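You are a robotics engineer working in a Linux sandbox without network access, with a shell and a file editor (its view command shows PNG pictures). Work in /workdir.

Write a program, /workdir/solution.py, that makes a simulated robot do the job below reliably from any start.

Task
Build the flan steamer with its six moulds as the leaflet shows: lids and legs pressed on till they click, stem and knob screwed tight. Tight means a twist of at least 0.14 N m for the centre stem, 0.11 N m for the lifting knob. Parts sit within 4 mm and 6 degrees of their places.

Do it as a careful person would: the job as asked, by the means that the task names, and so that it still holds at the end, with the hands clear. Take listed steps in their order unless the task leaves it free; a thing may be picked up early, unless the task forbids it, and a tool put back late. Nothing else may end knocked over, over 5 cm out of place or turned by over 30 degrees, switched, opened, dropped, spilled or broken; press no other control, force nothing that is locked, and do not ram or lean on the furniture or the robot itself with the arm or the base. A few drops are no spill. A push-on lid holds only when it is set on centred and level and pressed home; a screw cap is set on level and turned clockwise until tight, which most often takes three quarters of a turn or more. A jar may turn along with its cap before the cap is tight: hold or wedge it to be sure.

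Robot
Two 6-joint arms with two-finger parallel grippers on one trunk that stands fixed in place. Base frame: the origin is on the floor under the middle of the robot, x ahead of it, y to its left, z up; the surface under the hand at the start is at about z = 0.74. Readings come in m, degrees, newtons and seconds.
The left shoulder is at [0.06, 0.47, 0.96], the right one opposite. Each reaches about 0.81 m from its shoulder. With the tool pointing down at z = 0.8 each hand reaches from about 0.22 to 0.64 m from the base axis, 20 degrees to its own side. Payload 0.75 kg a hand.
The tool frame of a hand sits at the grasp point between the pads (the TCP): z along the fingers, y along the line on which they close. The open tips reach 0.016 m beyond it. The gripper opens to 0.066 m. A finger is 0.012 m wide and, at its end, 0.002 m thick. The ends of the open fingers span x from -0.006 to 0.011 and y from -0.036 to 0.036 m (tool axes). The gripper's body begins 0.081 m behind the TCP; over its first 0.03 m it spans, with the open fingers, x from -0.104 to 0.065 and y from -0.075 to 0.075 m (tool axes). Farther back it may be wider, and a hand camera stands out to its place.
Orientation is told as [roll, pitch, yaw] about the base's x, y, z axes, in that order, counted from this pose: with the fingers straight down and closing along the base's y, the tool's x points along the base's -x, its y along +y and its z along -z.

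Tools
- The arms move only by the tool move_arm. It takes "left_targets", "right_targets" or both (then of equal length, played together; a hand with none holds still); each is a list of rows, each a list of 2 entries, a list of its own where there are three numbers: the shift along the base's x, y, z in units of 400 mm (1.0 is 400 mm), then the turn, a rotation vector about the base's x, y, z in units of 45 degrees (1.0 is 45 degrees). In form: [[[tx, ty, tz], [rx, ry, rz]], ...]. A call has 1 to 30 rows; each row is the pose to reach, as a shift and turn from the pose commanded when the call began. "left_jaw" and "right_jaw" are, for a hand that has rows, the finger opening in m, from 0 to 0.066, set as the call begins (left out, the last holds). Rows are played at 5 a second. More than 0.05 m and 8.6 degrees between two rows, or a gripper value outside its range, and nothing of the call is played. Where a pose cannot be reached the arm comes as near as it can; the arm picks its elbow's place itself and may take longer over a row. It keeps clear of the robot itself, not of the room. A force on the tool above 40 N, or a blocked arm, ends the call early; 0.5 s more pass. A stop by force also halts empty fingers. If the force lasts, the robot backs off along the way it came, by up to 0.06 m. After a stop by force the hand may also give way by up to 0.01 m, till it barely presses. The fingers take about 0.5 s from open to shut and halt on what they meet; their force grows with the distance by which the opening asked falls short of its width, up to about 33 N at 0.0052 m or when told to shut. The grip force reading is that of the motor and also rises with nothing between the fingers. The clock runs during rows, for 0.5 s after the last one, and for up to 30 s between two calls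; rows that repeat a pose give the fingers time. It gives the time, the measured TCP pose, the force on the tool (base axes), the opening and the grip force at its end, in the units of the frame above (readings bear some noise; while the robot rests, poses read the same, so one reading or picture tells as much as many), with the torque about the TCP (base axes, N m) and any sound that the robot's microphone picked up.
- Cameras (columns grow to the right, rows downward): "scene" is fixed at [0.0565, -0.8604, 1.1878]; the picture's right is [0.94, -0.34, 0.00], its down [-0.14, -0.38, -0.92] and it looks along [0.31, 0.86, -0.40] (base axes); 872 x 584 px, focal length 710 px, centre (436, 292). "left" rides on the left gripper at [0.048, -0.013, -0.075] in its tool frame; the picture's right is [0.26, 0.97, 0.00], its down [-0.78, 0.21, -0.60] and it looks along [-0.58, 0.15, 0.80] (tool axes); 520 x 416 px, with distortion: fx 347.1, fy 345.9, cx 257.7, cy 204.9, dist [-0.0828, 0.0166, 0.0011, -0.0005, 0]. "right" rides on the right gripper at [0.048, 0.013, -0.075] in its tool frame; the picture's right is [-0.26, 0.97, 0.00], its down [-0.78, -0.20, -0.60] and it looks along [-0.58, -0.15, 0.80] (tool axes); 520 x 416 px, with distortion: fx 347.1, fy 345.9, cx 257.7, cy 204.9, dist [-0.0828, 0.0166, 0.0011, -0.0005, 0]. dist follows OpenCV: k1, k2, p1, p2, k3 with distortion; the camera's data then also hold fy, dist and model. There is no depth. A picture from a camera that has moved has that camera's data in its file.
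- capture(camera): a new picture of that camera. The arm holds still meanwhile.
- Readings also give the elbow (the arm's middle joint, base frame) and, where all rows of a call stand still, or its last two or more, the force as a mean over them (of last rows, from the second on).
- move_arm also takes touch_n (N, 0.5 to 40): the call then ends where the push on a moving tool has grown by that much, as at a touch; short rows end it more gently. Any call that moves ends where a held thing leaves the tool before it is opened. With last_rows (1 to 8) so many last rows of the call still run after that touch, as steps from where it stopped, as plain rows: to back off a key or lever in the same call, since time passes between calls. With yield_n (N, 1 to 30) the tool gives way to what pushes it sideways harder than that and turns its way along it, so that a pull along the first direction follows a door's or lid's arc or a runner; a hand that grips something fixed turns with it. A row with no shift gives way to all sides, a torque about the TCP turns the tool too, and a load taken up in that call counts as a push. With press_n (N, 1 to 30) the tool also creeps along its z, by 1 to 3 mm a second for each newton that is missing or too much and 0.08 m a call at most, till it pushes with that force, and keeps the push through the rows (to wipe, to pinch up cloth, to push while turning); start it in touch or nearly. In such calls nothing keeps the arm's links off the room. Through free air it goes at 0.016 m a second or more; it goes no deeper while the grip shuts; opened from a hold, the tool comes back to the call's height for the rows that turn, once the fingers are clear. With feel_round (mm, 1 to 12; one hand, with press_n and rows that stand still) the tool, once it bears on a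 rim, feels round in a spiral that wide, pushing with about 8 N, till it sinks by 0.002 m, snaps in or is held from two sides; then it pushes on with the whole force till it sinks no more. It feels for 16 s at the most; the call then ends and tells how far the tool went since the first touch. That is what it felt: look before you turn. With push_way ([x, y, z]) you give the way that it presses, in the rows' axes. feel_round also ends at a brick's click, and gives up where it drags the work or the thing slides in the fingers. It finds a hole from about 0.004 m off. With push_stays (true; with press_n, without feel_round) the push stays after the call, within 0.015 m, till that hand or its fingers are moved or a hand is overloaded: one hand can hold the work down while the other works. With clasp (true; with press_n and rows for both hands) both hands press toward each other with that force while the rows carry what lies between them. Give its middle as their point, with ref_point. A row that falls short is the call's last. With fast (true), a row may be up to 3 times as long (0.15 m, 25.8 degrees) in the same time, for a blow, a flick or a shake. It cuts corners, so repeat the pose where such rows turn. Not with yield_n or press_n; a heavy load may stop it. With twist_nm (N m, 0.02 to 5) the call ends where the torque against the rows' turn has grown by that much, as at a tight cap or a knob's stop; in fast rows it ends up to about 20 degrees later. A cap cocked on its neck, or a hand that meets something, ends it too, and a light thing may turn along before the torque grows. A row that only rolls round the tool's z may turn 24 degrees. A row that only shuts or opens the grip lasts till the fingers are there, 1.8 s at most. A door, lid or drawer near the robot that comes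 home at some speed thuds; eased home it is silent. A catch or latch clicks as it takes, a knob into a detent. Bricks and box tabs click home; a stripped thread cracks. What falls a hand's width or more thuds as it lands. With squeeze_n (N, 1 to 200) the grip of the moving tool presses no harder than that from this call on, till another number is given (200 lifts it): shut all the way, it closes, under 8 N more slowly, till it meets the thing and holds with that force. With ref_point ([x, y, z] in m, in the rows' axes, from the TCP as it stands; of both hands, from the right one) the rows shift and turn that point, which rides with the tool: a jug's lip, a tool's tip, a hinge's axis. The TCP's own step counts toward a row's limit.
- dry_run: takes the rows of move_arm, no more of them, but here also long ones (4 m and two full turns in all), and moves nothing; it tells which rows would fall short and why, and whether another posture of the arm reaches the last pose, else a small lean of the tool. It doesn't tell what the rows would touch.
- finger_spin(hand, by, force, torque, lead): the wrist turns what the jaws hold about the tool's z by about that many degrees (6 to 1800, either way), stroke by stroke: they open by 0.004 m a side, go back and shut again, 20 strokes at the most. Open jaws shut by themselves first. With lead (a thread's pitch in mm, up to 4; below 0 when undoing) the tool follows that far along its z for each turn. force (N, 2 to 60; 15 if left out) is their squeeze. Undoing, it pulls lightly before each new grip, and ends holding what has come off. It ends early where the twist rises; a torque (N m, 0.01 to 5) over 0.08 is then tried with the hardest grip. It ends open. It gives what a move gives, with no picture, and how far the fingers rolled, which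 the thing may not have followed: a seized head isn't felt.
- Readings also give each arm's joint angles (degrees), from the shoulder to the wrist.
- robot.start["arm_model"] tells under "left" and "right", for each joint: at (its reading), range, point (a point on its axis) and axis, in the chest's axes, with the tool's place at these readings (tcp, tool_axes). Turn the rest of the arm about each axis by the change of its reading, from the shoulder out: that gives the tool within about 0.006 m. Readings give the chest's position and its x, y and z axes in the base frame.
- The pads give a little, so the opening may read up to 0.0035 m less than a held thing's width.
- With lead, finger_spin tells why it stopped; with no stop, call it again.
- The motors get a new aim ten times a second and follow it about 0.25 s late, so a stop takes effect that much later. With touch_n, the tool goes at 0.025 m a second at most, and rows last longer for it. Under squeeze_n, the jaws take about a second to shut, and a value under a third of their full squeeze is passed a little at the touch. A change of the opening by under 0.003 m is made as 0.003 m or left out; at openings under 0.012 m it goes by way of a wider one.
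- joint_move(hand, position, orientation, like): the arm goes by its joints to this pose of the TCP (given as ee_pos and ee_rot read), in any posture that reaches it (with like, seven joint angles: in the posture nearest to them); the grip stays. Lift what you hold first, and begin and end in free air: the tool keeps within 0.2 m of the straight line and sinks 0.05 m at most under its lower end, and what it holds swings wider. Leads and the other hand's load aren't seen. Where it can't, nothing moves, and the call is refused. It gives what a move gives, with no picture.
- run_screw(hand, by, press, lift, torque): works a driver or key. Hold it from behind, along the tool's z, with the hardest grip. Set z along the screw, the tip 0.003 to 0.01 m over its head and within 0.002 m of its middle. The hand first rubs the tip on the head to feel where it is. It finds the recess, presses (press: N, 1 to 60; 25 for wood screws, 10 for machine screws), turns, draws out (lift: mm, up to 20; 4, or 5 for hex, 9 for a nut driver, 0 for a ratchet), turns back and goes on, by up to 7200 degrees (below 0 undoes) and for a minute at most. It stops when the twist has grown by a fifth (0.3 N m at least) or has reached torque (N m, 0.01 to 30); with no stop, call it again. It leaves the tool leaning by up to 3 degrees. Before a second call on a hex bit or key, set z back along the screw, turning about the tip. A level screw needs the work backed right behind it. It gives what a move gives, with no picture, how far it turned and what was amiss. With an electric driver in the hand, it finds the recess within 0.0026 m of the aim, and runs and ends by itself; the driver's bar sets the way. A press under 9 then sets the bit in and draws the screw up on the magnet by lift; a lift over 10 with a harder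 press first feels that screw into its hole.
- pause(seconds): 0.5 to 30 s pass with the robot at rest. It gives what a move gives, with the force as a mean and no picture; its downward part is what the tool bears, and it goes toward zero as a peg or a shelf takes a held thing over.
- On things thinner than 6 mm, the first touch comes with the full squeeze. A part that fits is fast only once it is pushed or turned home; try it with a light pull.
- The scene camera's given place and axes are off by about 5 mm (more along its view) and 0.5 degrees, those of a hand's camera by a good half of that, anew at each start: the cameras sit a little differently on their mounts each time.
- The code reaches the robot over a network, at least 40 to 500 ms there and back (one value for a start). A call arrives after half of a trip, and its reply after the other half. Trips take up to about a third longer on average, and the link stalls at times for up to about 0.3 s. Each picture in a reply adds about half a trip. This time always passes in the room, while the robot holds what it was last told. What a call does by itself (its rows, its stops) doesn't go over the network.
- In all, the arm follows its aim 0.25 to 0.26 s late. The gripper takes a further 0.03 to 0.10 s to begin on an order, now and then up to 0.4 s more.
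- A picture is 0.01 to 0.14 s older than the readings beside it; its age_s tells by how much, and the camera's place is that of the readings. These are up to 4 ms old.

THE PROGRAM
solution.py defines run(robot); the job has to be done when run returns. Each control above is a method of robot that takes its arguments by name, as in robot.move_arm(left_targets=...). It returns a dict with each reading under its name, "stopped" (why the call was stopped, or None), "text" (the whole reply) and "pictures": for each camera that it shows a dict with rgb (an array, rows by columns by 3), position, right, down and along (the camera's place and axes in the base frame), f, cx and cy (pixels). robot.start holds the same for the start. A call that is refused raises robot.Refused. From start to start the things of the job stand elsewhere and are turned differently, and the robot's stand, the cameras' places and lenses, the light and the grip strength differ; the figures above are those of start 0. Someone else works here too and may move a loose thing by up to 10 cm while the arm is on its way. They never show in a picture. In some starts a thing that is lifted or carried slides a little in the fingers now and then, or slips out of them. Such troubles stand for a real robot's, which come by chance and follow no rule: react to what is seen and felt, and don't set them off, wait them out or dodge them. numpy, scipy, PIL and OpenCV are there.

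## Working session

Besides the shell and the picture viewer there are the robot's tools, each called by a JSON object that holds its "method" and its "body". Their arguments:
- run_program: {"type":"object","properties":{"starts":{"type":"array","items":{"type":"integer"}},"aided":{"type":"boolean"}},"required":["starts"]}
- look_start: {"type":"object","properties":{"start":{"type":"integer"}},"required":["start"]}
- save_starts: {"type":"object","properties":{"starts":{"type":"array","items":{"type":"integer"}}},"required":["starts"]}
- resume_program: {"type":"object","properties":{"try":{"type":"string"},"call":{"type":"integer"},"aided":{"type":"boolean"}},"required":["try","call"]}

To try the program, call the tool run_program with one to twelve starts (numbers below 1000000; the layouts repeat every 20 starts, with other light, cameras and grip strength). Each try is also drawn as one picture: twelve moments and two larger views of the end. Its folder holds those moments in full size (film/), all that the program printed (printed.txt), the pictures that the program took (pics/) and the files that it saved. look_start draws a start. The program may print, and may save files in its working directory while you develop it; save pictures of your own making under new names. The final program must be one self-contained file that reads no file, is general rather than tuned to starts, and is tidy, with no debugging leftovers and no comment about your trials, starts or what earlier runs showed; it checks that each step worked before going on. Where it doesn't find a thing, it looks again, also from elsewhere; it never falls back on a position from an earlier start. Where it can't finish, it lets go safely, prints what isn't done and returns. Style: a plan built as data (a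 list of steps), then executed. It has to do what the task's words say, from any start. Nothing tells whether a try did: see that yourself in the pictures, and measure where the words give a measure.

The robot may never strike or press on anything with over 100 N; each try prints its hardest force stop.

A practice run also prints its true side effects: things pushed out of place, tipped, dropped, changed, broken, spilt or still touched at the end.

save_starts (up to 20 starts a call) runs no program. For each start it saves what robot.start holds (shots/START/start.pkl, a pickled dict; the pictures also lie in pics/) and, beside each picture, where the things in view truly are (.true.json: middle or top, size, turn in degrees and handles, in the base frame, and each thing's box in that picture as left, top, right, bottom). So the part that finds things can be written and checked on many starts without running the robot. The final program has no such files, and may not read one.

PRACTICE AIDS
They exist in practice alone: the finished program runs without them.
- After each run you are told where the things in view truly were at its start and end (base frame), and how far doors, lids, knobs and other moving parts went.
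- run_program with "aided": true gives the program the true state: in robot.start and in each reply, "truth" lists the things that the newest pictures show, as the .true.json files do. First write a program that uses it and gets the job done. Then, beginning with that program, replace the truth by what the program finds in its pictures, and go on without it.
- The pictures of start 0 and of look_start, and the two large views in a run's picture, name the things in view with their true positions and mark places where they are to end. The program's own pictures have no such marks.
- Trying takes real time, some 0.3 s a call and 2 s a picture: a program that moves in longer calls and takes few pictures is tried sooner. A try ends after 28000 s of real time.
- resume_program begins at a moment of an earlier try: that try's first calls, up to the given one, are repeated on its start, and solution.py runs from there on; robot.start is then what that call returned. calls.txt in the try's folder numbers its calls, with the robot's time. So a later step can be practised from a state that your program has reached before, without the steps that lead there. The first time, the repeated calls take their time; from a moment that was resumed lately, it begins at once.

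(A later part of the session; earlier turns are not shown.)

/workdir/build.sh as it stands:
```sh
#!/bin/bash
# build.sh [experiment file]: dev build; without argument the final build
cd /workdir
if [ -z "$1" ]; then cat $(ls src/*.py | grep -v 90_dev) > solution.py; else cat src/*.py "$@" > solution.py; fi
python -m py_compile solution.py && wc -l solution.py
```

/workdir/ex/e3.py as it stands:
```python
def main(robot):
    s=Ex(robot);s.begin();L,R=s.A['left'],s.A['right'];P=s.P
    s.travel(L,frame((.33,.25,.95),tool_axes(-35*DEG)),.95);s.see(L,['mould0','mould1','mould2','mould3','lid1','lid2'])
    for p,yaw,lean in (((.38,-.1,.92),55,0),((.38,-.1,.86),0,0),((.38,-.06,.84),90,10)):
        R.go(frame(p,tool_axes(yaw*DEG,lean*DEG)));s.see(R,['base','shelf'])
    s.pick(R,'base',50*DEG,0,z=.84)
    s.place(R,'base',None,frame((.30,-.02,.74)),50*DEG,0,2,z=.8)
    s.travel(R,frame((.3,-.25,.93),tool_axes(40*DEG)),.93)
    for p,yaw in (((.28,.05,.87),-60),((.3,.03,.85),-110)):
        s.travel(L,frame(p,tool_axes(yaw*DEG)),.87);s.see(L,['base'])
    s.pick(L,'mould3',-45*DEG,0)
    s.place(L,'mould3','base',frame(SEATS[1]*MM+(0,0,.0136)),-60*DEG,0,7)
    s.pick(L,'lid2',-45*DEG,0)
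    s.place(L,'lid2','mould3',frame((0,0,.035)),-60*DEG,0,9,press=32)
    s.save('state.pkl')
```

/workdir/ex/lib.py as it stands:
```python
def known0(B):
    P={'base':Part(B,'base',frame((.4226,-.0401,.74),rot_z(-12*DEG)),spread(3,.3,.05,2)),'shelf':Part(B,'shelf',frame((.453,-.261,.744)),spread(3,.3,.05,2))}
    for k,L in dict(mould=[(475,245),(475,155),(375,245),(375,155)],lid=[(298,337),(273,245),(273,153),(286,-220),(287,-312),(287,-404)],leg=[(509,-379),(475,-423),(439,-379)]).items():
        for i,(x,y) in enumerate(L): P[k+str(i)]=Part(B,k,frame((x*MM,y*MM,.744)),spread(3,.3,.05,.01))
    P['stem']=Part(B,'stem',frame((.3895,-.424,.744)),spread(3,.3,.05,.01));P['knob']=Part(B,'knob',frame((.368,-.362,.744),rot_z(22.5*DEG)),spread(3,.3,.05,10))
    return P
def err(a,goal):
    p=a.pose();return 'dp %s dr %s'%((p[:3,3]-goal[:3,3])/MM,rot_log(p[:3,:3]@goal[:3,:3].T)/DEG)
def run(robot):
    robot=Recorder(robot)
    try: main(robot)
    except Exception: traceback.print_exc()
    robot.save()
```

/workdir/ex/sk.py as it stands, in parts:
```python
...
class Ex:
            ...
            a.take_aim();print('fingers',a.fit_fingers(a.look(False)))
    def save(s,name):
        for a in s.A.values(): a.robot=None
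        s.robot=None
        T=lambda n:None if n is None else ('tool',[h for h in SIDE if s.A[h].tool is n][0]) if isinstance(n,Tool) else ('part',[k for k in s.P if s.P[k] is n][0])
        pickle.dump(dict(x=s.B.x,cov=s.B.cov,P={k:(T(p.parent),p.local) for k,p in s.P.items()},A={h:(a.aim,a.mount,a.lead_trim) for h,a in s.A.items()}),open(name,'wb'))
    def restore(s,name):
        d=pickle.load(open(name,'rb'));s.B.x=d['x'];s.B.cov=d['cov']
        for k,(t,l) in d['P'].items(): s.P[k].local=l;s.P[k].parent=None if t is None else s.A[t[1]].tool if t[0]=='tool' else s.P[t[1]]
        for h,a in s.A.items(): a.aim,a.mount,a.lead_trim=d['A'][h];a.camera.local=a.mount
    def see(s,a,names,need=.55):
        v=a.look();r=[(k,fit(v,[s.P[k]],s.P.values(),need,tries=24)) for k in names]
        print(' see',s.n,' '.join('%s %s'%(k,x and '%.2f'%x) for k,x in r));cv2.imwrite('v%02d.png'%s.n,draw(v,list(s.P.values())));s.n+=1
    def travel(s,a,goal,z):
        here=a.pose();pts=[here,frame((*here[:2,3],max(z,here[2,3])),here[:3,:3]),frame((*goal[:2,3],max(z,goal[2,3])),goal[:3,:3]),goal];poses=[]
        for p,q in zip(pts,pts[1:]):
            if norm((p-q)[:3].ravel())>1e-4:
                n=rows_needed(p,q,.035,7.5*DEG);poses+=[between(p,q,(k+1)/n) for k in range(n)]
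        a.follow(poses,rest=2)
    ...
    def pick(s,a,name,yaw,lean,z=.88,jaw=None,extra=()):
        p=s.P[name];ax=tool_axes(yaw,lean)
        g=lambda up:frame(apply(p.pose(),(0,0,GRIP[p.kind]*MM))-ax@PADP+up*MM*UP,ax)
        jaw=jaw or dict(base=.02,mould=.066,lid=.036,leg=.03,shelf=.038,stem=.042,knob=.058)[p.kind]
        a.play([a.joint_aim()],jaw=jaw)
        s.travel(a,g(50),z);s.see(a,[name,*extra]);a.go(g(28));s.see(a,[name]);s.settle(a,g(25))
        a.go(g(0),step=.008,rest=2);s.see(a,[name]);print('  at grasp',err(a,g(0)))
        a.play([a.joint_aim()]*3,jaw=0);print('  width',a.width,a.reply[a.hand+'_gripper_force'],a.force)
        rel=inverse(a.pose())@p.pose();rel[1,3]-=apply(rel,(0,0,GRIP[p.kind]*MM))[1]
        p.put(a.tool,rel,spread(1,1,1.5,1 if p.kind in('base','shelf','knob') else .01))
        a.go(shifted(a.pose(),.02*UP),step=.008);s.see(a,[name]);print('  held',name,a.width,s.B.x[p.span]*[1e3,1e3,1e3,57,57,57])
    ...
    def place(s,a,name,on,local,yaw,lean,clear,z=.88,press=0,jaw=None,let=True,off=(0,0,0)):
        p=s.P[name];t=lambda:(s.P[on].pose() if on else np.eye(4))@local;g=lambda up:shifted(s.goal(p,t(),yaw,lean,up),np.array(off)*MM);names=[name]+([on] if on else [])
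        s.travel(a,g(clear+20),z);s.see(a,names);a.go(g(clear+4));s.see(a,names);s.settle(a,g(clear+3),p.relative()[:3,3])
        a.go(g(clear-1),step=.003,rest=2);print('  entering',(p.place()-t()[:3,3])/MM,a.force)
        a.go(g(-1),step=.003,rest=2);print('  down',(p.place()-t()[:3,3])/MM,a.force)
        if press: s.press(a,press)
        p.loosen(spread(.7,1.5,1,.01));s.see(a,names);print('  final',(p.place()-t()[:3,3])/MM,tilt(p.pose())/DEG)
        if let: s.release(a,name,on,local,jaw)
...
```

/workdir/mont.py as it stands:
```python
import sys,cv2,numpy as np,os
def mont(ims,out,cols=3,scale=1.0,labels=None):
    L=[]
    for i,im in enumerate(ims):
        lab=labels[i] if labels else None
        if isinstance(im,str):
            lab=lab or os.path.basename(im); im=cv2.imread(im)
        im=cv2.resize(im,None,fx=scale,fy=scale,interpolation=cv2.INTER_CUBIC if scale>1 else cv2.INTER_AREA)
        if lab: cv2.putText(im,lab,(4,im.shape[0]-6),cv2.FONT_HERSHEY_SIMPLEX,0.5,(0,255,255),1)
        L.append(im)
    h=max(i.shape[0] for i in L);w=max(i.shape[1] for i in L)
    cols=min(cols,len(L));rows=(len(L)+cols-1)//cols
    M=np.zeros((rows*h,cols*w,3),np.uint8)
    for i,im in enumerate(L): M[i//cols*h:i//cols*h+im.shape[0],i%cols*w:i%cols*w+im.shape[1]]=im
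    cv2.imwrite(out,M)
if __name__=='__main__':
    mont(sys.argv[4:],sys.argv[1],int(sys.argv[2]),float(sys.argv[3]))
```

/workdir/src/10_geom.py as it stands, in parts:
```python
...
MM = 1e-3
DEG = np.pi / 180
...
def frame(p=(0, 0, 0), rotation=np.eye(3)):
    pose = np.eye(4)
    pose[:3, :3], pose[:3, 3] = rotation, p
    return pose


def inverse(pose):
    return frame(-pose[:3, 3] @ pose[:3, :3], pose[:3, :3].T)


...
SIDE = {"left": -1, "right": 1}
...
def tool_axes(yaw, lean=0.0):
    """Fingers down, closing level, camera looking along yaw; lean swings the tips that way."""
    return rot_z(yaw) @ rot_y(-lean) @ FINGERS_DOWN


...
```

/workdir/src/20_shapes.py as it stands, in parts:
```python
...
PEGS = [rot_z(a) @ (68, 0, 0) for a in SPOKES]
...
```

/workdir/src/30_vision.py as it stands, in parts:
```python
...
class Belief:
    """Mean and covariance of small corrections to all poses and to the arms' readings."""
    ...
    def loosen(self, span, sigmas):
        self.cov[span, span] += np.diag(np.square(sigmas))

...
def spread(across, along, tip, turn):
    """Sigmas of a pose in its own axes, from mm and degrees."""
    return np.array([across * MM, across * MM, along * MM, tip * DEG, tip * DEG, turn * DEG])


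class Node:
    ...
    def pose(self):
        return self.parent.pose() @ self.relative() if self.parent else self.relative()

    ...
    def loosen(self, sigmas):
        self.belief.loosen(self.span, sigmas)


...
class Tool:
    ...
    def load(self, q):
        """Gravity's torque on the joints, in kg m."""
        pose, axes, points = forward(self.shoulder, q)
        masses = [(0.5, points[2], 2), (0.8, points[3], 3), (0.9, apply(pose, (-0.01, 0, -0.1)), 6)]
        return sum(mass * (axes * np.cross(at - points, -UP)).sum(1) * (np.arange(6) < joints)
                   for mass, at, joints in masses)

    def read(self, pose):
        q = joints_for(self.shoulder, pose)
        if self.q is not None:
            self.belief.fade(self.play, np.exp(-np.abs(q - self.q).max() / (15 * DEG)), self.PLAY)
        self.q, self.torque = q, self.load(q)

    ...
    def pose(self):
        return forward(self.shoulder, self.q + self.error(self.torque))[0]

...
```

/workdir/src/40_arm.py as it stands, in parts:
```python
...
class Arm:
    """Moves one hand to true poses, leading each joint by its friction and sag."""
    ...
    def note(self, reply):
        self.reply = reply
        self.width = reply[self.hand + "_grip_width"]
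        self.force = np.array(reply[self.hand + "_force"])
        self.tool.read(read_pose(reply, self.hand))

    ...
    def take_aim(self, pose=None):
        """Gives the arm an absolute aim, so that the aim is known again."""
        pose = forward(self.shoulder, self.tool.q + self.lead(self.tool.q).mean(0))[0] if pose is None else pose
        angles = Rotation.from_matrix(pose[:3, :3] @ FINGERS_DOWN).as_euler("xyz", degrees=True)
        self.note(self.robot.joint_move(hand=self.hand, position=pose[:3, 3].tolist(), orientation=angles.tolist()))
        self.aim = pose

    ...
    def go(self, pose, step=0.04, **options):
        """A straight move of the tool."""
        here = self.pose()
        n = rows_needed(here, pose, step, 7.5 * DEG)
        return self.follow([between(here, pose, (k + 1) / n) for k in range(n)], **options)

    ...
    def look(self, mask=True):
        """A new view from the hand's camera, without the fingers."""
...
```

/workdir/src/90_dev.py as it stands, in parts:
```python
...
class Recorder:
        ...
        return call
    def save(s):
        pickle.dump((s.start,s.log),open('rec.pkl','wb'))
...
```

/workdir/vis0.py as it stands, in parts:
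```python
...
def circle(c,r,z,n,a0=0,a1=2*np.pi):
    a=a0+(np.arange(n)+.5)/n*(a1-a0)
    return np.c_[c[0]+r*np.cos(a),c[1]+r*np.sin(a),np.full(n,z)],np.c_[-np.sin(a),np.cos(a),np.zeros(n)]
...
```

View /workdir/tmp/m.png

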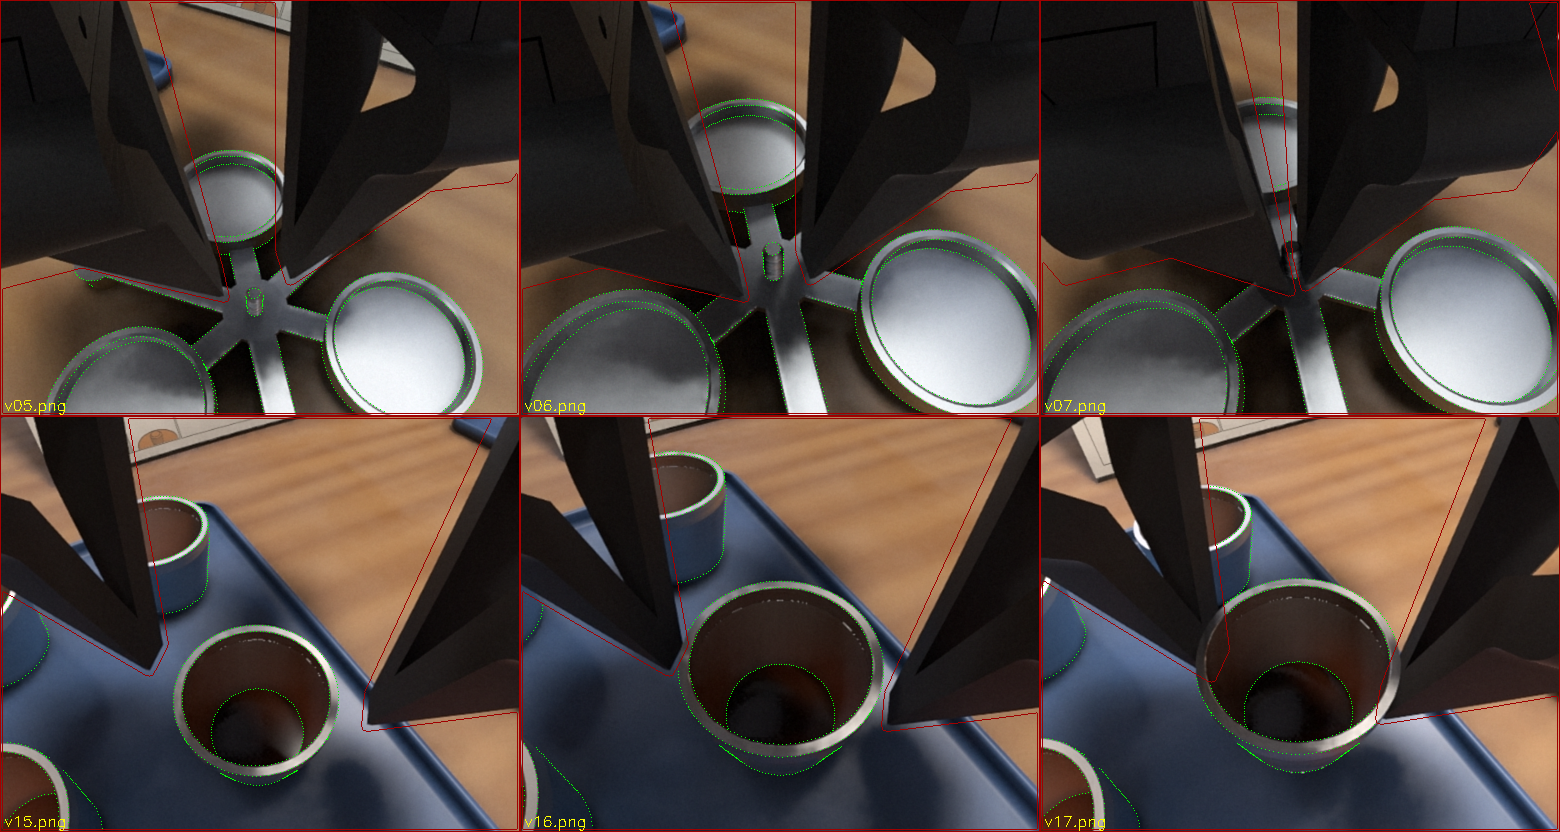

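```bash
cd /workdir
python - <<'E'
import re
s=open('ex/sk.py').read()
s=s.replace("""        for a in s.A.values(): a.robot=None
        s.robot=None
""","""        name='state%d.pkl'%s.robot.n;print('SAVED',name)
""").replace("def save(s,name)","def save(s)")
open('ex/sk.py','w').write(s)
s=open('ex/e3.py').read()
s=s.replace("SEATS[1]*MM","SEATS[2]*MM").replace("    s.pick(L,'lid2'","    s.save()\n    s.pick(L,'lid2'").replace("s.save('state.pkl')","""s.travel(L,frame((.28,.25,.93),tool_axes(-40*DEG)),.9);s.save()
    s.travel(R,frame((.45,-.33,.95),tool_axes(0*DEG)),.95);s.see(R,['shelf','leg0','leg1','leg2','stem'])
    s.pick(R,'leg0',90*DEG,0,z=.93)
    s.place(R,'leg0','base',frame(PEGS[0]*MM+(0,0,.013)),20*DEG,0,9,z=.93,press=32);s.save()""")
open('ex/e3.py','w').write(s)
E
./build.sh ex/lib.py ex/sk.py ex/e3.py
```

```text
840 solution.py
```

{"method": "run_program", "body": {"starts": [0], "aided": true}}

```text
start 0: the program ran to its end; ended at 198 s after 143 calls; force stops 0; side effects: none; picture: runs/009_start0/film.png
truly, at the start (base frame, m): steamer base middle [0.423, -0.04, 0.753], turned -102.0 degrees; pudding mould middle [0.644, 0.351, 0.761], turned 42.0 degrees; pudding mould middle [0.475, 0.245, 0.765], turned -90.0 degrees; pudding mould middle [0.475, 0.155, 0.765], turned -90.0 degrees; pudding mould middle [0.342, 0.427, 0.761], turned 44.0 degrees; pudding mould middle [0.375, 0.245, 0.765], turned -90.0 degrees; pudding mould middle [0.375, 0.155, 0.765], turned -90.0 degrees; steamer shelf middle [0.453, -0.261, 0.756], turned -90.0 degrees; mould lid middle [0.298, 0.337, 0.755], turned -13.0 degrees; mould lid middle [0.273, 0.245, 0.755], turned -90.0 degrees; mould lid middle [0.273, 0.153, 0.755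], turned -90.0 degrees; mould lid middle [0.286, -0.22, 0.755], turned -90.0 degrees; mould lid middle [0.287, -0.312, 0.755], turned -90.0 degrees; mould lid middle [0.287, -0.404, 0.755], turned -90.0 degrees; shelf leg middle [0.509, -0.379, 0.782], turned -90.0 degrees; shelf leg middle [0.475, -0.423, 0.782], turned -90.0 degrees
truly, at the end (base frame, m): steamer base middle [0.299, -0.014, 0.753], turned -99.0 degrees; pudding mould middle [0.644, 0.351, 0.761], turned 42.0 degrees; pudding mould middle [0.475, 0.245, 0.765], turned -90.0 degrees; pudding mould middle [0.475, 0.155, 0.765], turned -90.0 degrees; pudding mould middle [0.342, 0.427, 0.761], turned 44.0 degrees; pudding mould middle [0.375, 0.245, 0.765], turned -90.0 degrees; pudding mould middle [0.332, 0.026, 0.774], turned -104.0 degrees; steamer shelf middle [0.453, -0.261, 0.756], turned -90.0 degrees; mould lid middle [0.298, 0.337, 0.755], turned -13.0 degrees; mould lid middle [0.273, 0.245, 0.755], turned -90.0 degrees; mould lid middle [0.332, 0.178, 0.755], turned -90.0 degrees; mould lid middle [0.286, -0.22, 0.755], turned -90.0 degrees; mould lid middle [0.287, -0.312, 0.755], turned -90.0 degrees; mould lid middle [0.287, -0.404, 0.755], turned -90.0 degrees; shelf leg middle [0.422, -0.079, 0.747], turned 177.0 degrees; shelf leg middle [0.475, -0.423, 0.782], turned -90.0 degrees
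84  4.83] [-6.   9.  -0.2]
  down [ 0.58 -0.41 -0.01] [ 0.8 -2.4  2.8]
 see 20 mould3 0.84 base 0.88
  final [ 0.07  0.6  -0.45] 0.2681725620437918
 see 21 mould3 0.93 base 0.80
  placed mould3 [ 0.05  0.47 -0.45] 0.2454517703831782
SAVED state70.pkl
 see 22 lid2 0.02
 see 23 lid2 0.01
  settle 6 [ 0.12 -0.52 -0.46]
 see 24 lid2 0.01
  at grasp dp [-0.28  0.81 -0.48] dr [ 0.26  0.11 -0.18]
  width 0.0 26.0 [ 0.5 -1.   2.2]
 see 25 lid2 0.02
  held lid2 0.0 [-0. -0. -0.  0. -0. -0.]
 see 26 lid2 0.16 mould3 None
 see 27 lid2 0.21 mould3 None
  settle 1 [-0.04 -0.21 -0.63]
  entering [-0.22  0.29  7.92] [ 1.1 -2.2  2.5]
  down [-0.48  0.89 -1.42] [ 0.5 -0.8  1.8]
  press 4.0 [-1.99  1.98 -6.84] [-3.   3.7  0. ] 0.0
  press 8.0 [ -2.67   3.07 -10.24] [0.1 0.8 1.8] 0.0
  press 12.0 [ -3.73   5.05 -14.05] [ 0.7 -1.8  2.7] 0.0
  press 16.0 [ -4.99   7.64 -20.24] [-0.7  1.5  1.2] 0.0
  press 20.0 [ -5.95   9.43 -24.24] [ 1.3 -1.6  2.6] 0.0
  press 24.0 [ -7.11  10.62 -28.03] [ 1.3 -2.3  2.3] 0.0
  press 28.0 [ -7.65  13.38 -33.52] [-0.3  0.4  1.8] 0.0
  press 32.0 [ -8.95  14.88 -37.74] [ 0.4 -3.3  2.2] 0.0
  relax [ -5.07   7.63 -24.62] [-0.8  0.5 -4.1]
 see 28 lid2 0.21 mould3 0.30
  final [ -6.2   10.44 -26.16] 2.7152742113201676
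 see 29 lid2 0.22 mould3 0.31
  placed lid2 [ -7.69   6.88 -24.25] 2.6308834287527185
SAVED state107.pkl
 see 30 shelf 0.82 leg0 0.72 leg1 0.77 leg2 0.81 stem 0.75
 see 31 leg0 0.82
 see 32 leg0 0.65
  settle 4 [-0.34 -0.34  0.07]
 see 33 leg0 0.82
  at grasp dp [0.34 0.47 0.22] dr [-0.14 -0.23  0.13]
  width 0.0125 33.1 [4.3 0.6 9.7]
 see 34 leg0 0.89
  held leg0 0.0125 [-0.11  0.45 -1.07  0.24  0.   -0.  ]
 see 35 leg0 0.69 base 0.51
 see 36 leg0 0.70 base 0.31
  settle 1 [-0.1  -0.4  -0.18]
  entering [ 0.51 -1.64  7.73] [-0.6  0.   4.6]
  down [ 1.    0.45 -0.72] [2.2 1.4 7.2]
  press 4.0 [ 0.1 -0.1 -0.1] [ 4.   4.6 14. ] 0.0125
  press 8.0 [-0.1 -0.3 -0.1] [-0.7 -2.3 11.6] 0.0125
  press 12.0 [-0.1 -0.5 -0.2] [ 3.8  4.  19.7] 0.0125
  press 16.0 [-0.48 -0.8  -0.38] [ 3.6  5.7 21. ] 0.0125
  press 20.0 [-1.17 -1.21 -0.79] [-0.3  0.4 22.1] 0.0125
  press 24.0 [-2.15 -2.04 -2.19] [ 2.5  2.7 24.3] 0.0125
  press 28.0 [-2.25 -2.24 -2.59] [ 2.2  2.8 24.1] 0.0125
  press 32.0 [-3.24 -3.03 -6.57] [ 2.2  2.  24.9] 0.0125
  relax [-3.45 -2.24 -6.58] [ 0.4 -0.3  0.9]
 see 37 leg0 0.08 base 0.28
  final [-2.86 -2.54 -7.1 ] 0.49733339747451083
 see 38 leg0 0.08 base 0.48
  placed leg0 [-2.24 -3.63 -7.23] 0.7108222307652339
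SAVED state143.pkl
```

```bash
cd /workdir; tail -n +26 runs/009_start0/printed.txt
```

```text
 see 14 mould3 0.96
 see 15 mould3 0.95
  settle 5 [0.19 0.18 0.14]
 see 16 mould3 0.89
  at grasp dp [-1.05  1.01  0.19] dr [ 0.01 -0.    0.24]
  width 0.0509 32.8 [ 1.8 -0.1  7.5]
 see 17 mould3 0.93
  held mould3 0.0509 [ 0.62 -0.67  0.16 -0.01 -0.2  -0.  ]
 see 18 mould3 0.85 base 0.82
 see 19 mould3 0.88 base 0.89
  settle 1 [-0.03 -0.21  0.22]
  entering [ 0.49 -0.84  4.83] [-6.   9.  -0.2]
  down [ 0.58 -0.41 -0.01] [ 0.8 -2.4  2.8]
 see 20 mould3 0.84 base 0.88
  final [ 0.07  0.6  -0.45] 0.2681725620437918
 see 21 mould3 0.93 base 0.80
  placed mould3 [ 0.05  0.47 -0.45] 0.2454517703831782
SAVED state70.pkl
 see 22 lid2 0.02
 see 23 lid2 0.01
  settle 6 [ 0.12 -0.52 -0.46]
 see 24 lid2 0.01
  at grasp dp [-0.28  0.81 -0.48] dr [ 0.26  0.11 -0.18]
  width 0.0 26.0 [ 0.5 -1.   2.2]
 see 25 lid2 0.02
  held lid2 0.0 [-0. -0. -0.  0. -0. -0.]
 see 26 lid2 0.16 mould3 None
 see 27 lid2 0.21 mould3 None
  settle 1 [-0.04 -0.21 -0.63]
  entering [-0.22  0.29  7.92] [ 1.1 -2.2  2.5]
  down [-0.48  0.89 -1.42] [ 0.5 -0.8  1.8]
  press 4.0 [-1.99  1.98 -6.84] [-3.   3.7  0. ] 0.0
  press 8.0 [ -2.67   3.07 -10.24] [0.1 0.8 1.8] 0.0
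  press 12.0 [ -3.73   5.05 -14.05] [ 0.7 -1.8  2.7] 0.0
  press 16.0 [ -4.99   7.64 -20.24] [-0.7  1.5  1.2] 0.0
  press 20.0 [ -5.95   9.43 -24.24] [ 1.3 -1.6  2.6] 0.0
  press 24.0 [ -7.11  10.62 -28.03] [ 1.3 -2.3  2.3] 0.0
  press 28.0 [ -7.65  13.38 -33.52] [-0.3  0.4  1.8] 0.0
  press 32.0 [ -8.95  14.88 -37.74] [ 0.4 -3.3  2.2] 0.0
  relax [ -5.07   7.63 -24.62] [-0.8  0.5 -4.1]
 see 28 lid2 0.21 mould3 0.30
  final [ -6.2   10.44 -26.16] 2.7152742113201676
 see 29 lid2 0.22 mould3 0.31
  placed lid2 [ -7.69   6.88 -24.25] 2.6308834287527185
SAVED state107.pkl
 see 30 shelf 0.82 leg0 0.72 leg1 0.77 leg2 0.81 stem 0.75
 see 31 leg0 0.82
 see 32 leg0 0.65
  settle 4 [-0.34 -0.34  0.07]
 see 33 leg0 0.82
  at grasp dp [0.34 0.47 0.22] dr [-0.14 -0.23  0.13]
  width 0.0125 33.1 [4.3 0.6 9.7]
 see 34 leg0 0.89
  held leg0 0.0125 [-0.11  0.45 -1.07  0.24  0.   -0.  ]
 see 35 leg0 0.69 base 0.51
 see 36 leg0 0.70 base 0.31
  settle 1 [-0.1  -0.4  -0.18]
  entering [ 0.51 -1.64  7.73] [-0.6  0.   4.6]
  down [ 1.    0.45 -0.72] [2.2 1.4 7.2]
  press 4.0 [ 0.1 -0.1 -0.1] [ 4.   4.6 14. ] 0.0125
  press 8.0 [-0.1 -0.3 -0.1] [-0.7 -2.3 11.6] 0.0125
  press 12.0 [-0.1 -0.5 -0.2] [ 3.8  4.  19.7] 0.0125
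  press 16.0 [-0.48 -0.8  -0.38] [ 3.6  5.7 21. ] 0.0125
  press 20.0 [-1.17 -1.21 -0.79] [-0.3  0.4 22.1] 0.0125
  press 24.0 [-2.15 -2.04 -2.19] [ 2.5  2.7 24.3] 0.0125
  press 28.0 [-2.25 -2.24 -2.59] [ 2.2  2.8 24.1] 0.0125
  press 32.0 [-3.24 -3.03 -6.57] [ 2.2  2.  24.9] 0.0125
  relax [-3.45 -2.24 -6.58] [ 0.4 -0.3  0.9]
 see 37 leg0 0.08 base 0.28
  final [-2.86 -2.54 -7.1 ] 0.49733339747451083
 see 38 leg0 0.08 base 0.48
  placed leg0 [-2.24 -3.63 -7.23] 0.7108222307652339
SAVED state143.pkl
```

```bash
cd /workdir; python mont.py tmp/m.png 3 1 runs/009_start0/v{19,20,21,32,33,35,36,37,38}.png
```

```text
(no output)
```

View /workdir/tmp/m.png

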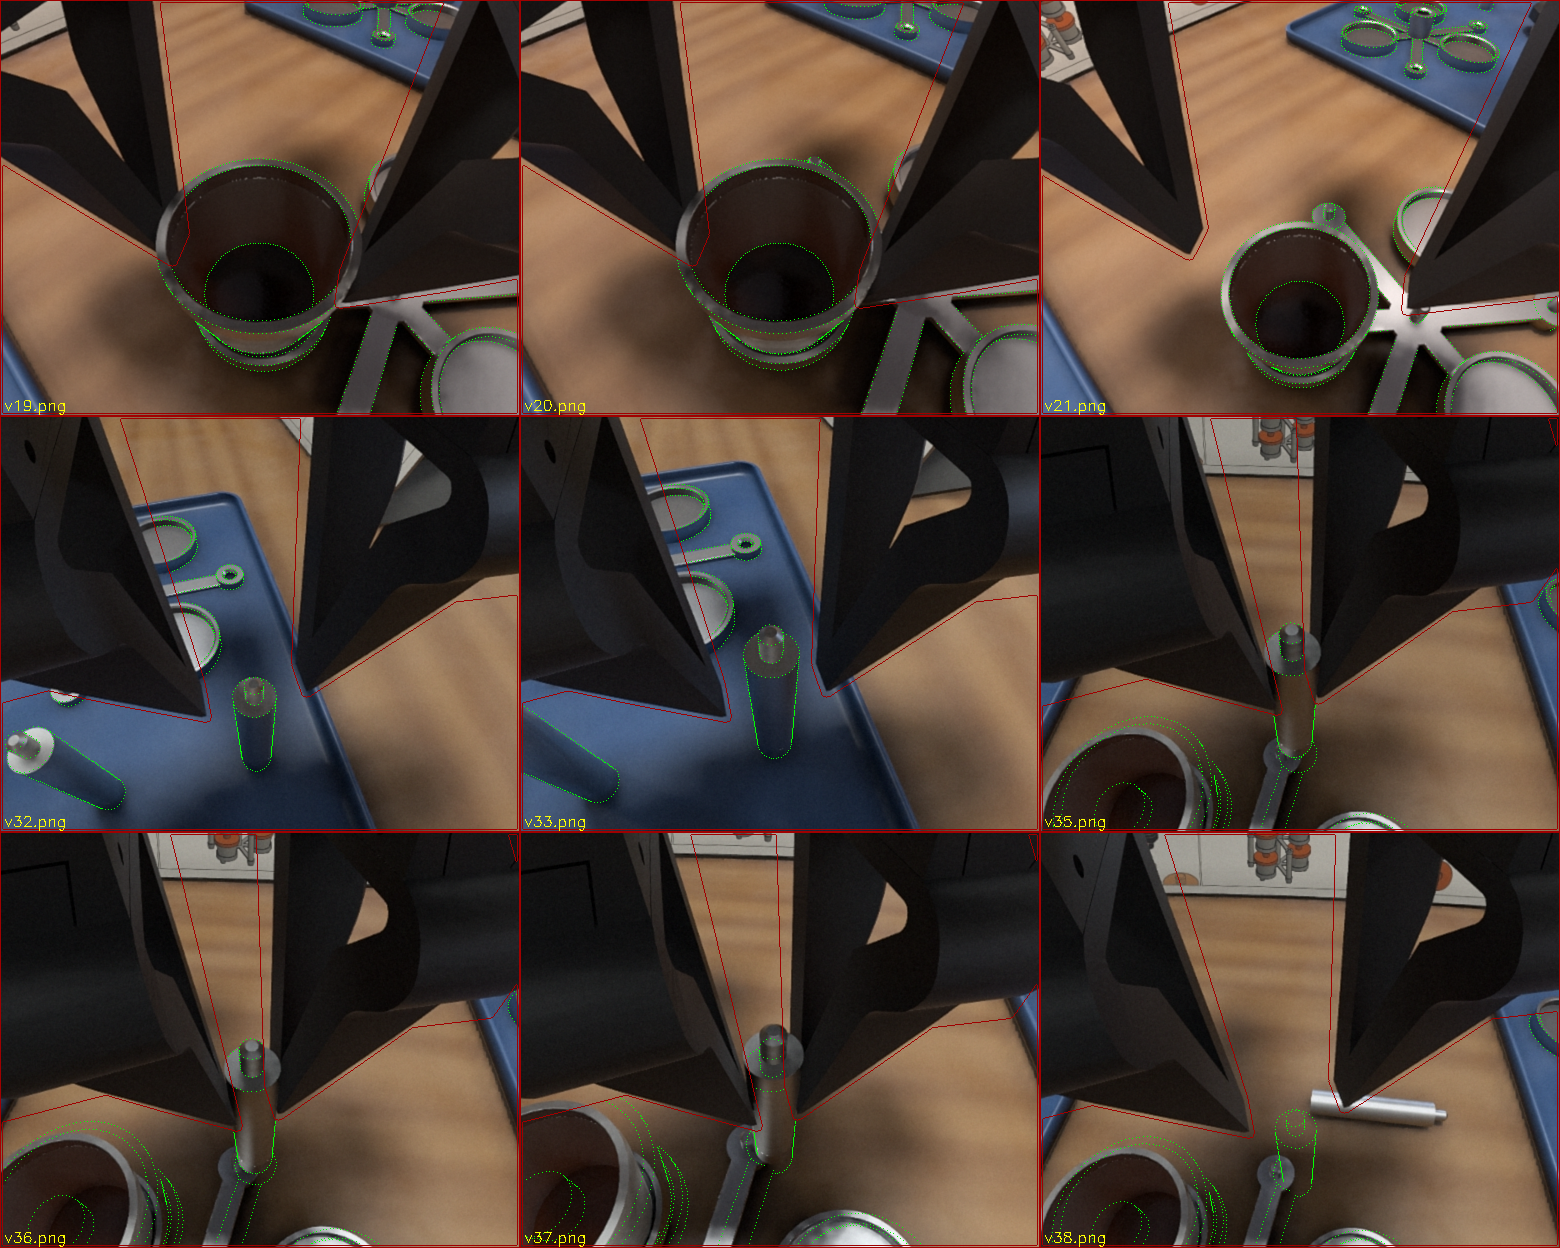

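```bash
cd /workdir
cat >> ex/sk.py <<'E'
def resume(robot,path):
    robot.start=pickle.load(open('/workdir/shots/0/start.pkl','rb'))
    s=Ex(robot);s.restore(path);r=robot.pause(seconds=.5)
    robot.n+=int(path.split('state')[1][:-4])
    for a in s.A.values(): a.note(r)
    return s
E
python - <<'E'
s=open('/workdir/ex/sk.py').read()
s=s.replace("""s.travel(a,g(clear+20),z);s.see(a,names);""","""s.P['base'].loosen(spread(1.5,0,0,1.5));s.travel(a,g(clear+20),z);s.see(a,names);""")
s=s.replace("names=[name]+([on] if on else [])\n","names=[name]+([on] if on else [])+(['base'] if on not in(None,'base') else [])\n")
s=s.replace("""        rel=inverse(a.pose())@p.pose()""","""        assert a.width>.003
        rel=inverse(a.pose())@p.pose()""")
open('/workdir/ex/sk.py','w').write(s)
E
cat > ex/e4.py <<'E'
def main(robot):
    s=resume(robot,'/workdir/runs/009_start0/state70.pkl');L,R=s.A['left'],s.A['right'];P=s.P
    s.pick(L,'lid1',-45*DEG,0)
    s.place(L,'lid1','mould3',frame((0,0,.035)),-60*DEG,0,9,press=32)
    s.travel(L,frame((.28,.25,.93),tool_axes(-40*DEG)),.9);s.save()
    s.travel(R,frame((.45,-.33,.95),tool_axes(0*DEG)),.95);s.see(R,['shelf','leg0','leg1','leg2','stem'])
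    s.pick(R,'leg0',90*DEG,0,z=.93)
    s.place(R,'leg0','base',frame(PEGS[0]*MM+(0,0,.013)),20*DEG,0,9,z=.93,press=32);s.save()
E
./build.sh ex/lib.py ex/sk.py ex/e4.py
```

```text
836 solution.py
```

{"method": "resume_program", "body": {"try": "009_start0", "call": 70, "aided": true}}

```text
start 0: the program ran to its end; ended at 113 s after 10 calls; force stops 0; side effects: none; picture: runs/010_start0/film.png
truly, at the start (base frame, m): steamer base middle [0.423, -0.04, 0.753], turned -102.0 degrees; pudding mould middle [0.644, 0.351, 0.761], turned 42.0 degrees; pudding mould middle [0.475, 0.245, 0.765], turned -90.0 degrees; pudding mould middle [0.475, 0.155, 0.765], turned -90.0 degrees; pudding mould middle [0.342, 0.427, 0.761], turned 44.0 degrees; pudding mould middle [0.375, 0.245, 0.765], turned -90.0 degrees; pudding mould middle [0.375, 0.155, 0.765], turned -90.0 degrees; steamer shelf middle [0.453, -0.261, 0.756], turned -90.0 degrees; mould lid middle [0.298, 0.337, 0.755], turned -13.0 degrees; mould lid middle [0.273, 0.245, 0.755], turned -90.0 degrees; mould lid middle [0.273, 0.153, 0.755], turned -90.0 degrees; mould lid middle [0.286, -0.22, 0.755], turned -90.0 degrees; mould lid middle [0.287, -0.312, 0.755], turned -90.0 degrees; mould lid middle [0.287, -0.404, 0.755], turned -90.0 degrees; shelf leg middle [0.509, -0.379, 0.782], turned -90.0 degrees; shelf leg middle [0.475, -0.423, 0.782], turned -90.0 degrees
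truly, at the end (base frame, m): steamer base middle [0.301, -0.019, 0.753], turned -103.0 degrees; pudding mould middle [0.644, 0.351, 0.761], turned 42.0 degrees; pudding mould middle [0.475, 0.245, 0.765], turned -90.0 degrees; pudding mould middle [0.475, 0.155, 0.765], turned -90.0 degrees; pudding mould middle [0.342, 0.427, 0.761], turned 44.0 degrees; pudding mould middle [0.375, 0.245, 0.765], turned -90.0 degrees; pudding mould middle [0.337, 0.02, 0.774], turned -105.0 degrees; steamer shelf middle [0.453, -0.261, 0.756], turned -90.0 degrees; mould lid middle [0.298, 0.337, 0.755], turned -13.0 degrees; mould lid middle [0.301, 0.233, 0.755], turned -90.0 degrees; mould lid middle [0.273, 0.153, 0.755], turned -90.0 degrees; mould lid middle [0.286, -0.22, 0.755], turned -90.0 degrees; mould lid middle [0.287, -0.312, 0.755], turned -90.0 degrees; mould lid middle [0.287, -0.404, 0.755], turned -90.0 degrees; shelf leg middle [0.509, -0.379, 0.782], turned -90.0 degrees; shelf leg middle [0.475, -0.423, 0.782], turned -90.0 degrees
 see 0 lid1 0.04
 see 1 lid1 0.05
  settle 1 [-0.16  0.28  0.4 ]
 see 2 lid1 0.04
  at grasp dp [0.35 0.49 0.47] dr [-0.11 -0.05  0.43]
  width 0.0 25.8 [ 0.9 -0.1  3.6]
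Traceback (most recent call last):
  File "solution.py", line 752, in run
    try: main(robot)
         ~~~~^^^^^^^
  File "solution.py", line 831, in main
    s.pick(L,'lid1',-45*DEG,0)
    ~~~~~~^^^^^^^^^^^^^^^^^^^^
  File "solution.py", line 795, in pick
    assert a.width>.003
           ^^^^^^^^^^^^
AssertionError
```

```bash
cd /workdir; cat runs/010*/printed.txt
```

```text
 see 0 lid1 0.04
 see 1 lid1 0.05
  settle 1 [-0.16  0.28  0.4 ]
 see 2 lid1 0.04
  at grasp dp [0.35 0.49 0.47] dr [-0.11 -0.05  0.43]
  width 0.0 25.8 [ 0.9 -0.1  3.6]
Traceback (most recent call last):
  File "solution.py", line 752, in run
    try: main(robot)
         ~~~~^^^^^^^
  File "solution.py", line 831, in main
    s.pick(L,'lid1',-45*DEG,0)
    ~~~~~~^^^^^^^^^^^^^^^^^^^^
  File "solution.py", line 795, in pick
    assert a.width>.003
           ^^^^^^^^^^^^
AssertionError
```

```bash
cd /workdir
python - <<'E'
import json,glob,cv2,numpy as np
from mont import mont
ims=[]
col={'steamer base':(0,0,0),'pudding mould':(120,120,120),'mould lid':(0,120,255),'steamer shelf':(200,0,0),'shelf leg':(0,160,0)}
for s in range(20):
    T={}
    for f in glob.glob('shots/%d/pics/*.true.json'%s):
        for t in json.load(open(f))['things']: T[(t['name'],tuple(t['centre']))]=t
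    im=np.full((250,380,3),255,np.uint8);P=lambda x,y:(int(190-y*300),int(280-x*300))
    for k in (-.47,.47): cv2.circle(im,P(.06,k),int(.59*300),(200,200,255))
    for (n,c),t in T.items():
        cv2.circle(im,P(*c[:2]),int(t['size'][0]*150)+1,col.get(n,(255,0,255)),-1 if t['foot_top_z'][0]<.742 and 'base' not in n else 1)
    b=[c for n,c in T if 'base' in n][0]
    cv2.putText(im,'%d base %.2f %.2f'%(s,*b[:2]),(5,15),0,.5,(0,0,0));cv2.rectangle(im,(0,0),(379,249),(0,0,0));ims.append(im)
    print(s,sorted(set(n for n,c in T if n not in col)),end=';')
mont(ims,'tmp/m.png',4)
E
```

```text
0 [];1 [];2 [];3 [];4 [];5 [];6 [];7 [];8 [];9 [];10 [];11 [];12 [];13 [];14 [];15 [];16 [];17 [];18 [];19 [];
```

View /workdir/tmp/m.png

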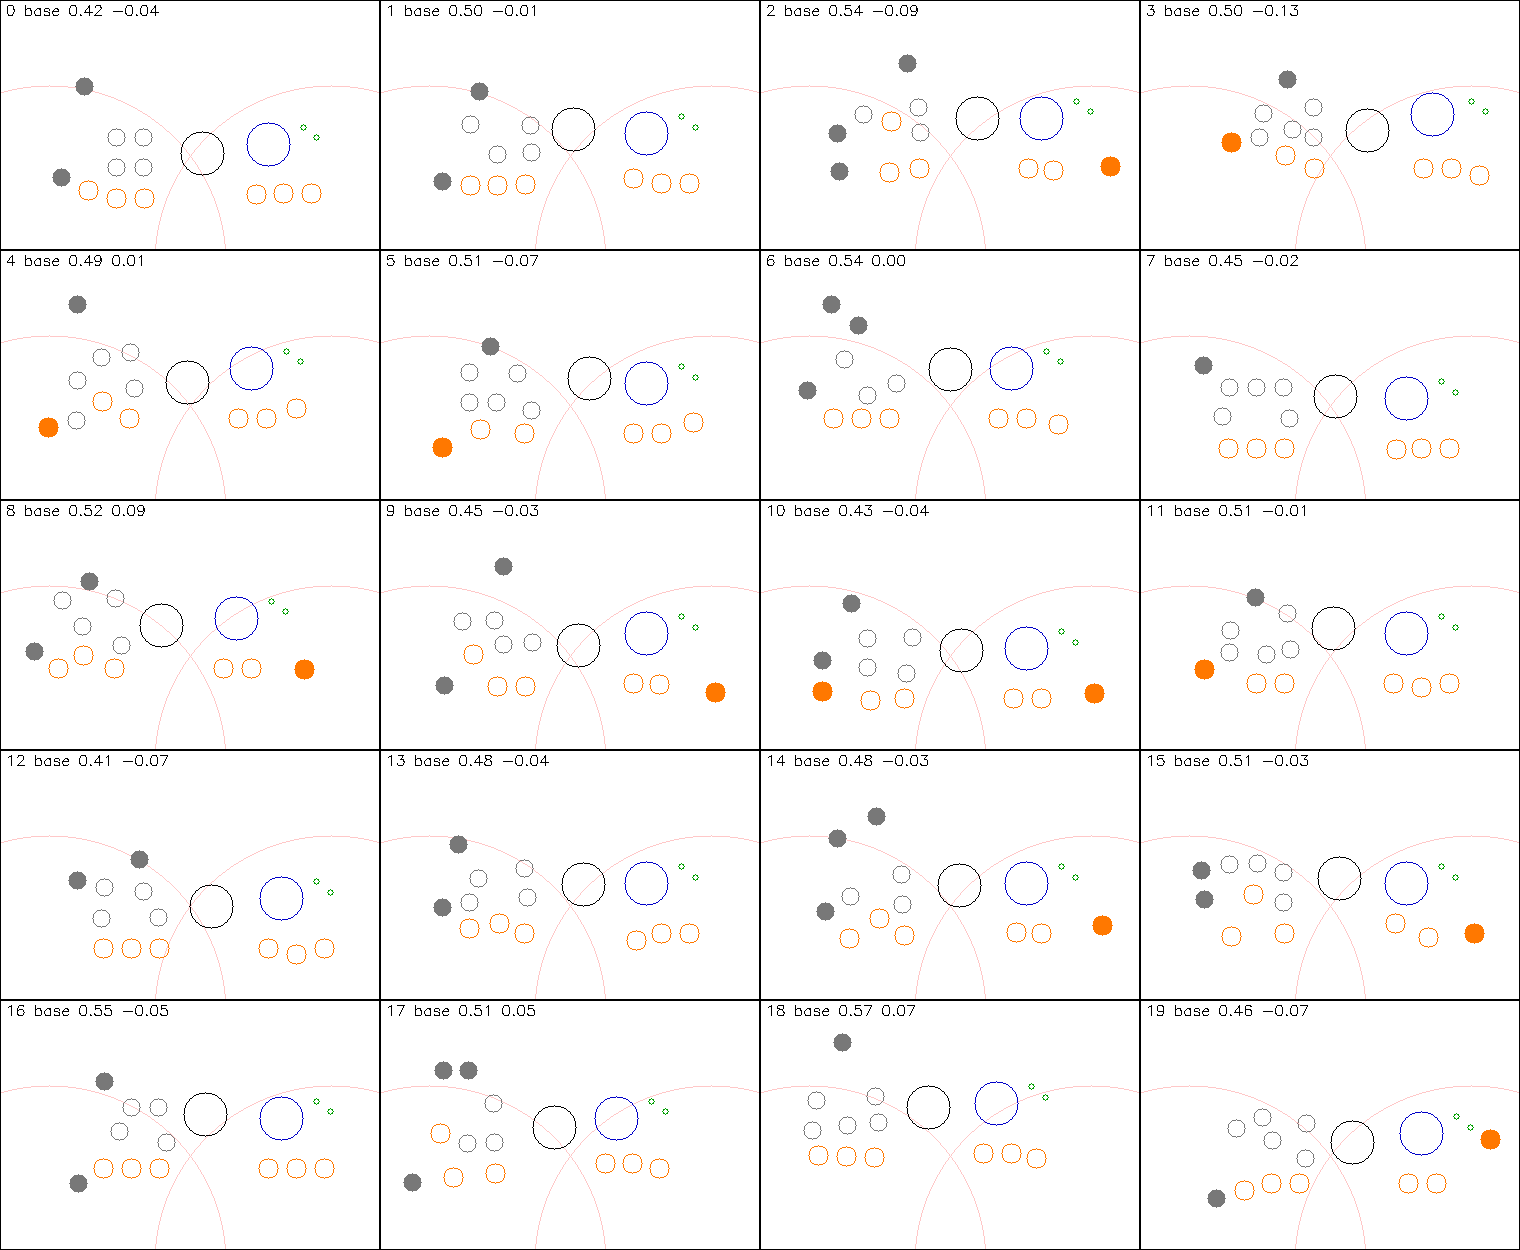

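```bash
cd /workdir; cat > ex/e5.py <<'E'
VIEWS=[(.30,.15,.98,30,0),(.42,.22,.97,75,0),(.42,.05,.96,0,-15),(.40,.08,.98,-70,0),(.28,.25,1.0,0,-10),(.47,.36,1.0,0,0),(.45,.30,1.0,-120,-10),(.28,.45,1.0,0,-10)]
def main(robot):
    B=Belief();A={h:Arm(robot,B,h) for h in SIDE}
    for h,a in A.items():
        a.take_aim();a.look(False)
    A['left'].go(frame((.28,.40,1.02),tool_axes(0)))
    for h in ('right','left'):
        a=A[h];s=SIDE[h]
        for x,y,z,yaw,lean in VIEWS:
            a.go(frame((x,-s*y,z),tool_axes(s*yaw*DEG,lean*DEG)),rest=2);a.look()
E
./build.sh ex/lib.py ex/e5.py
```

```text
764 solution.py
```

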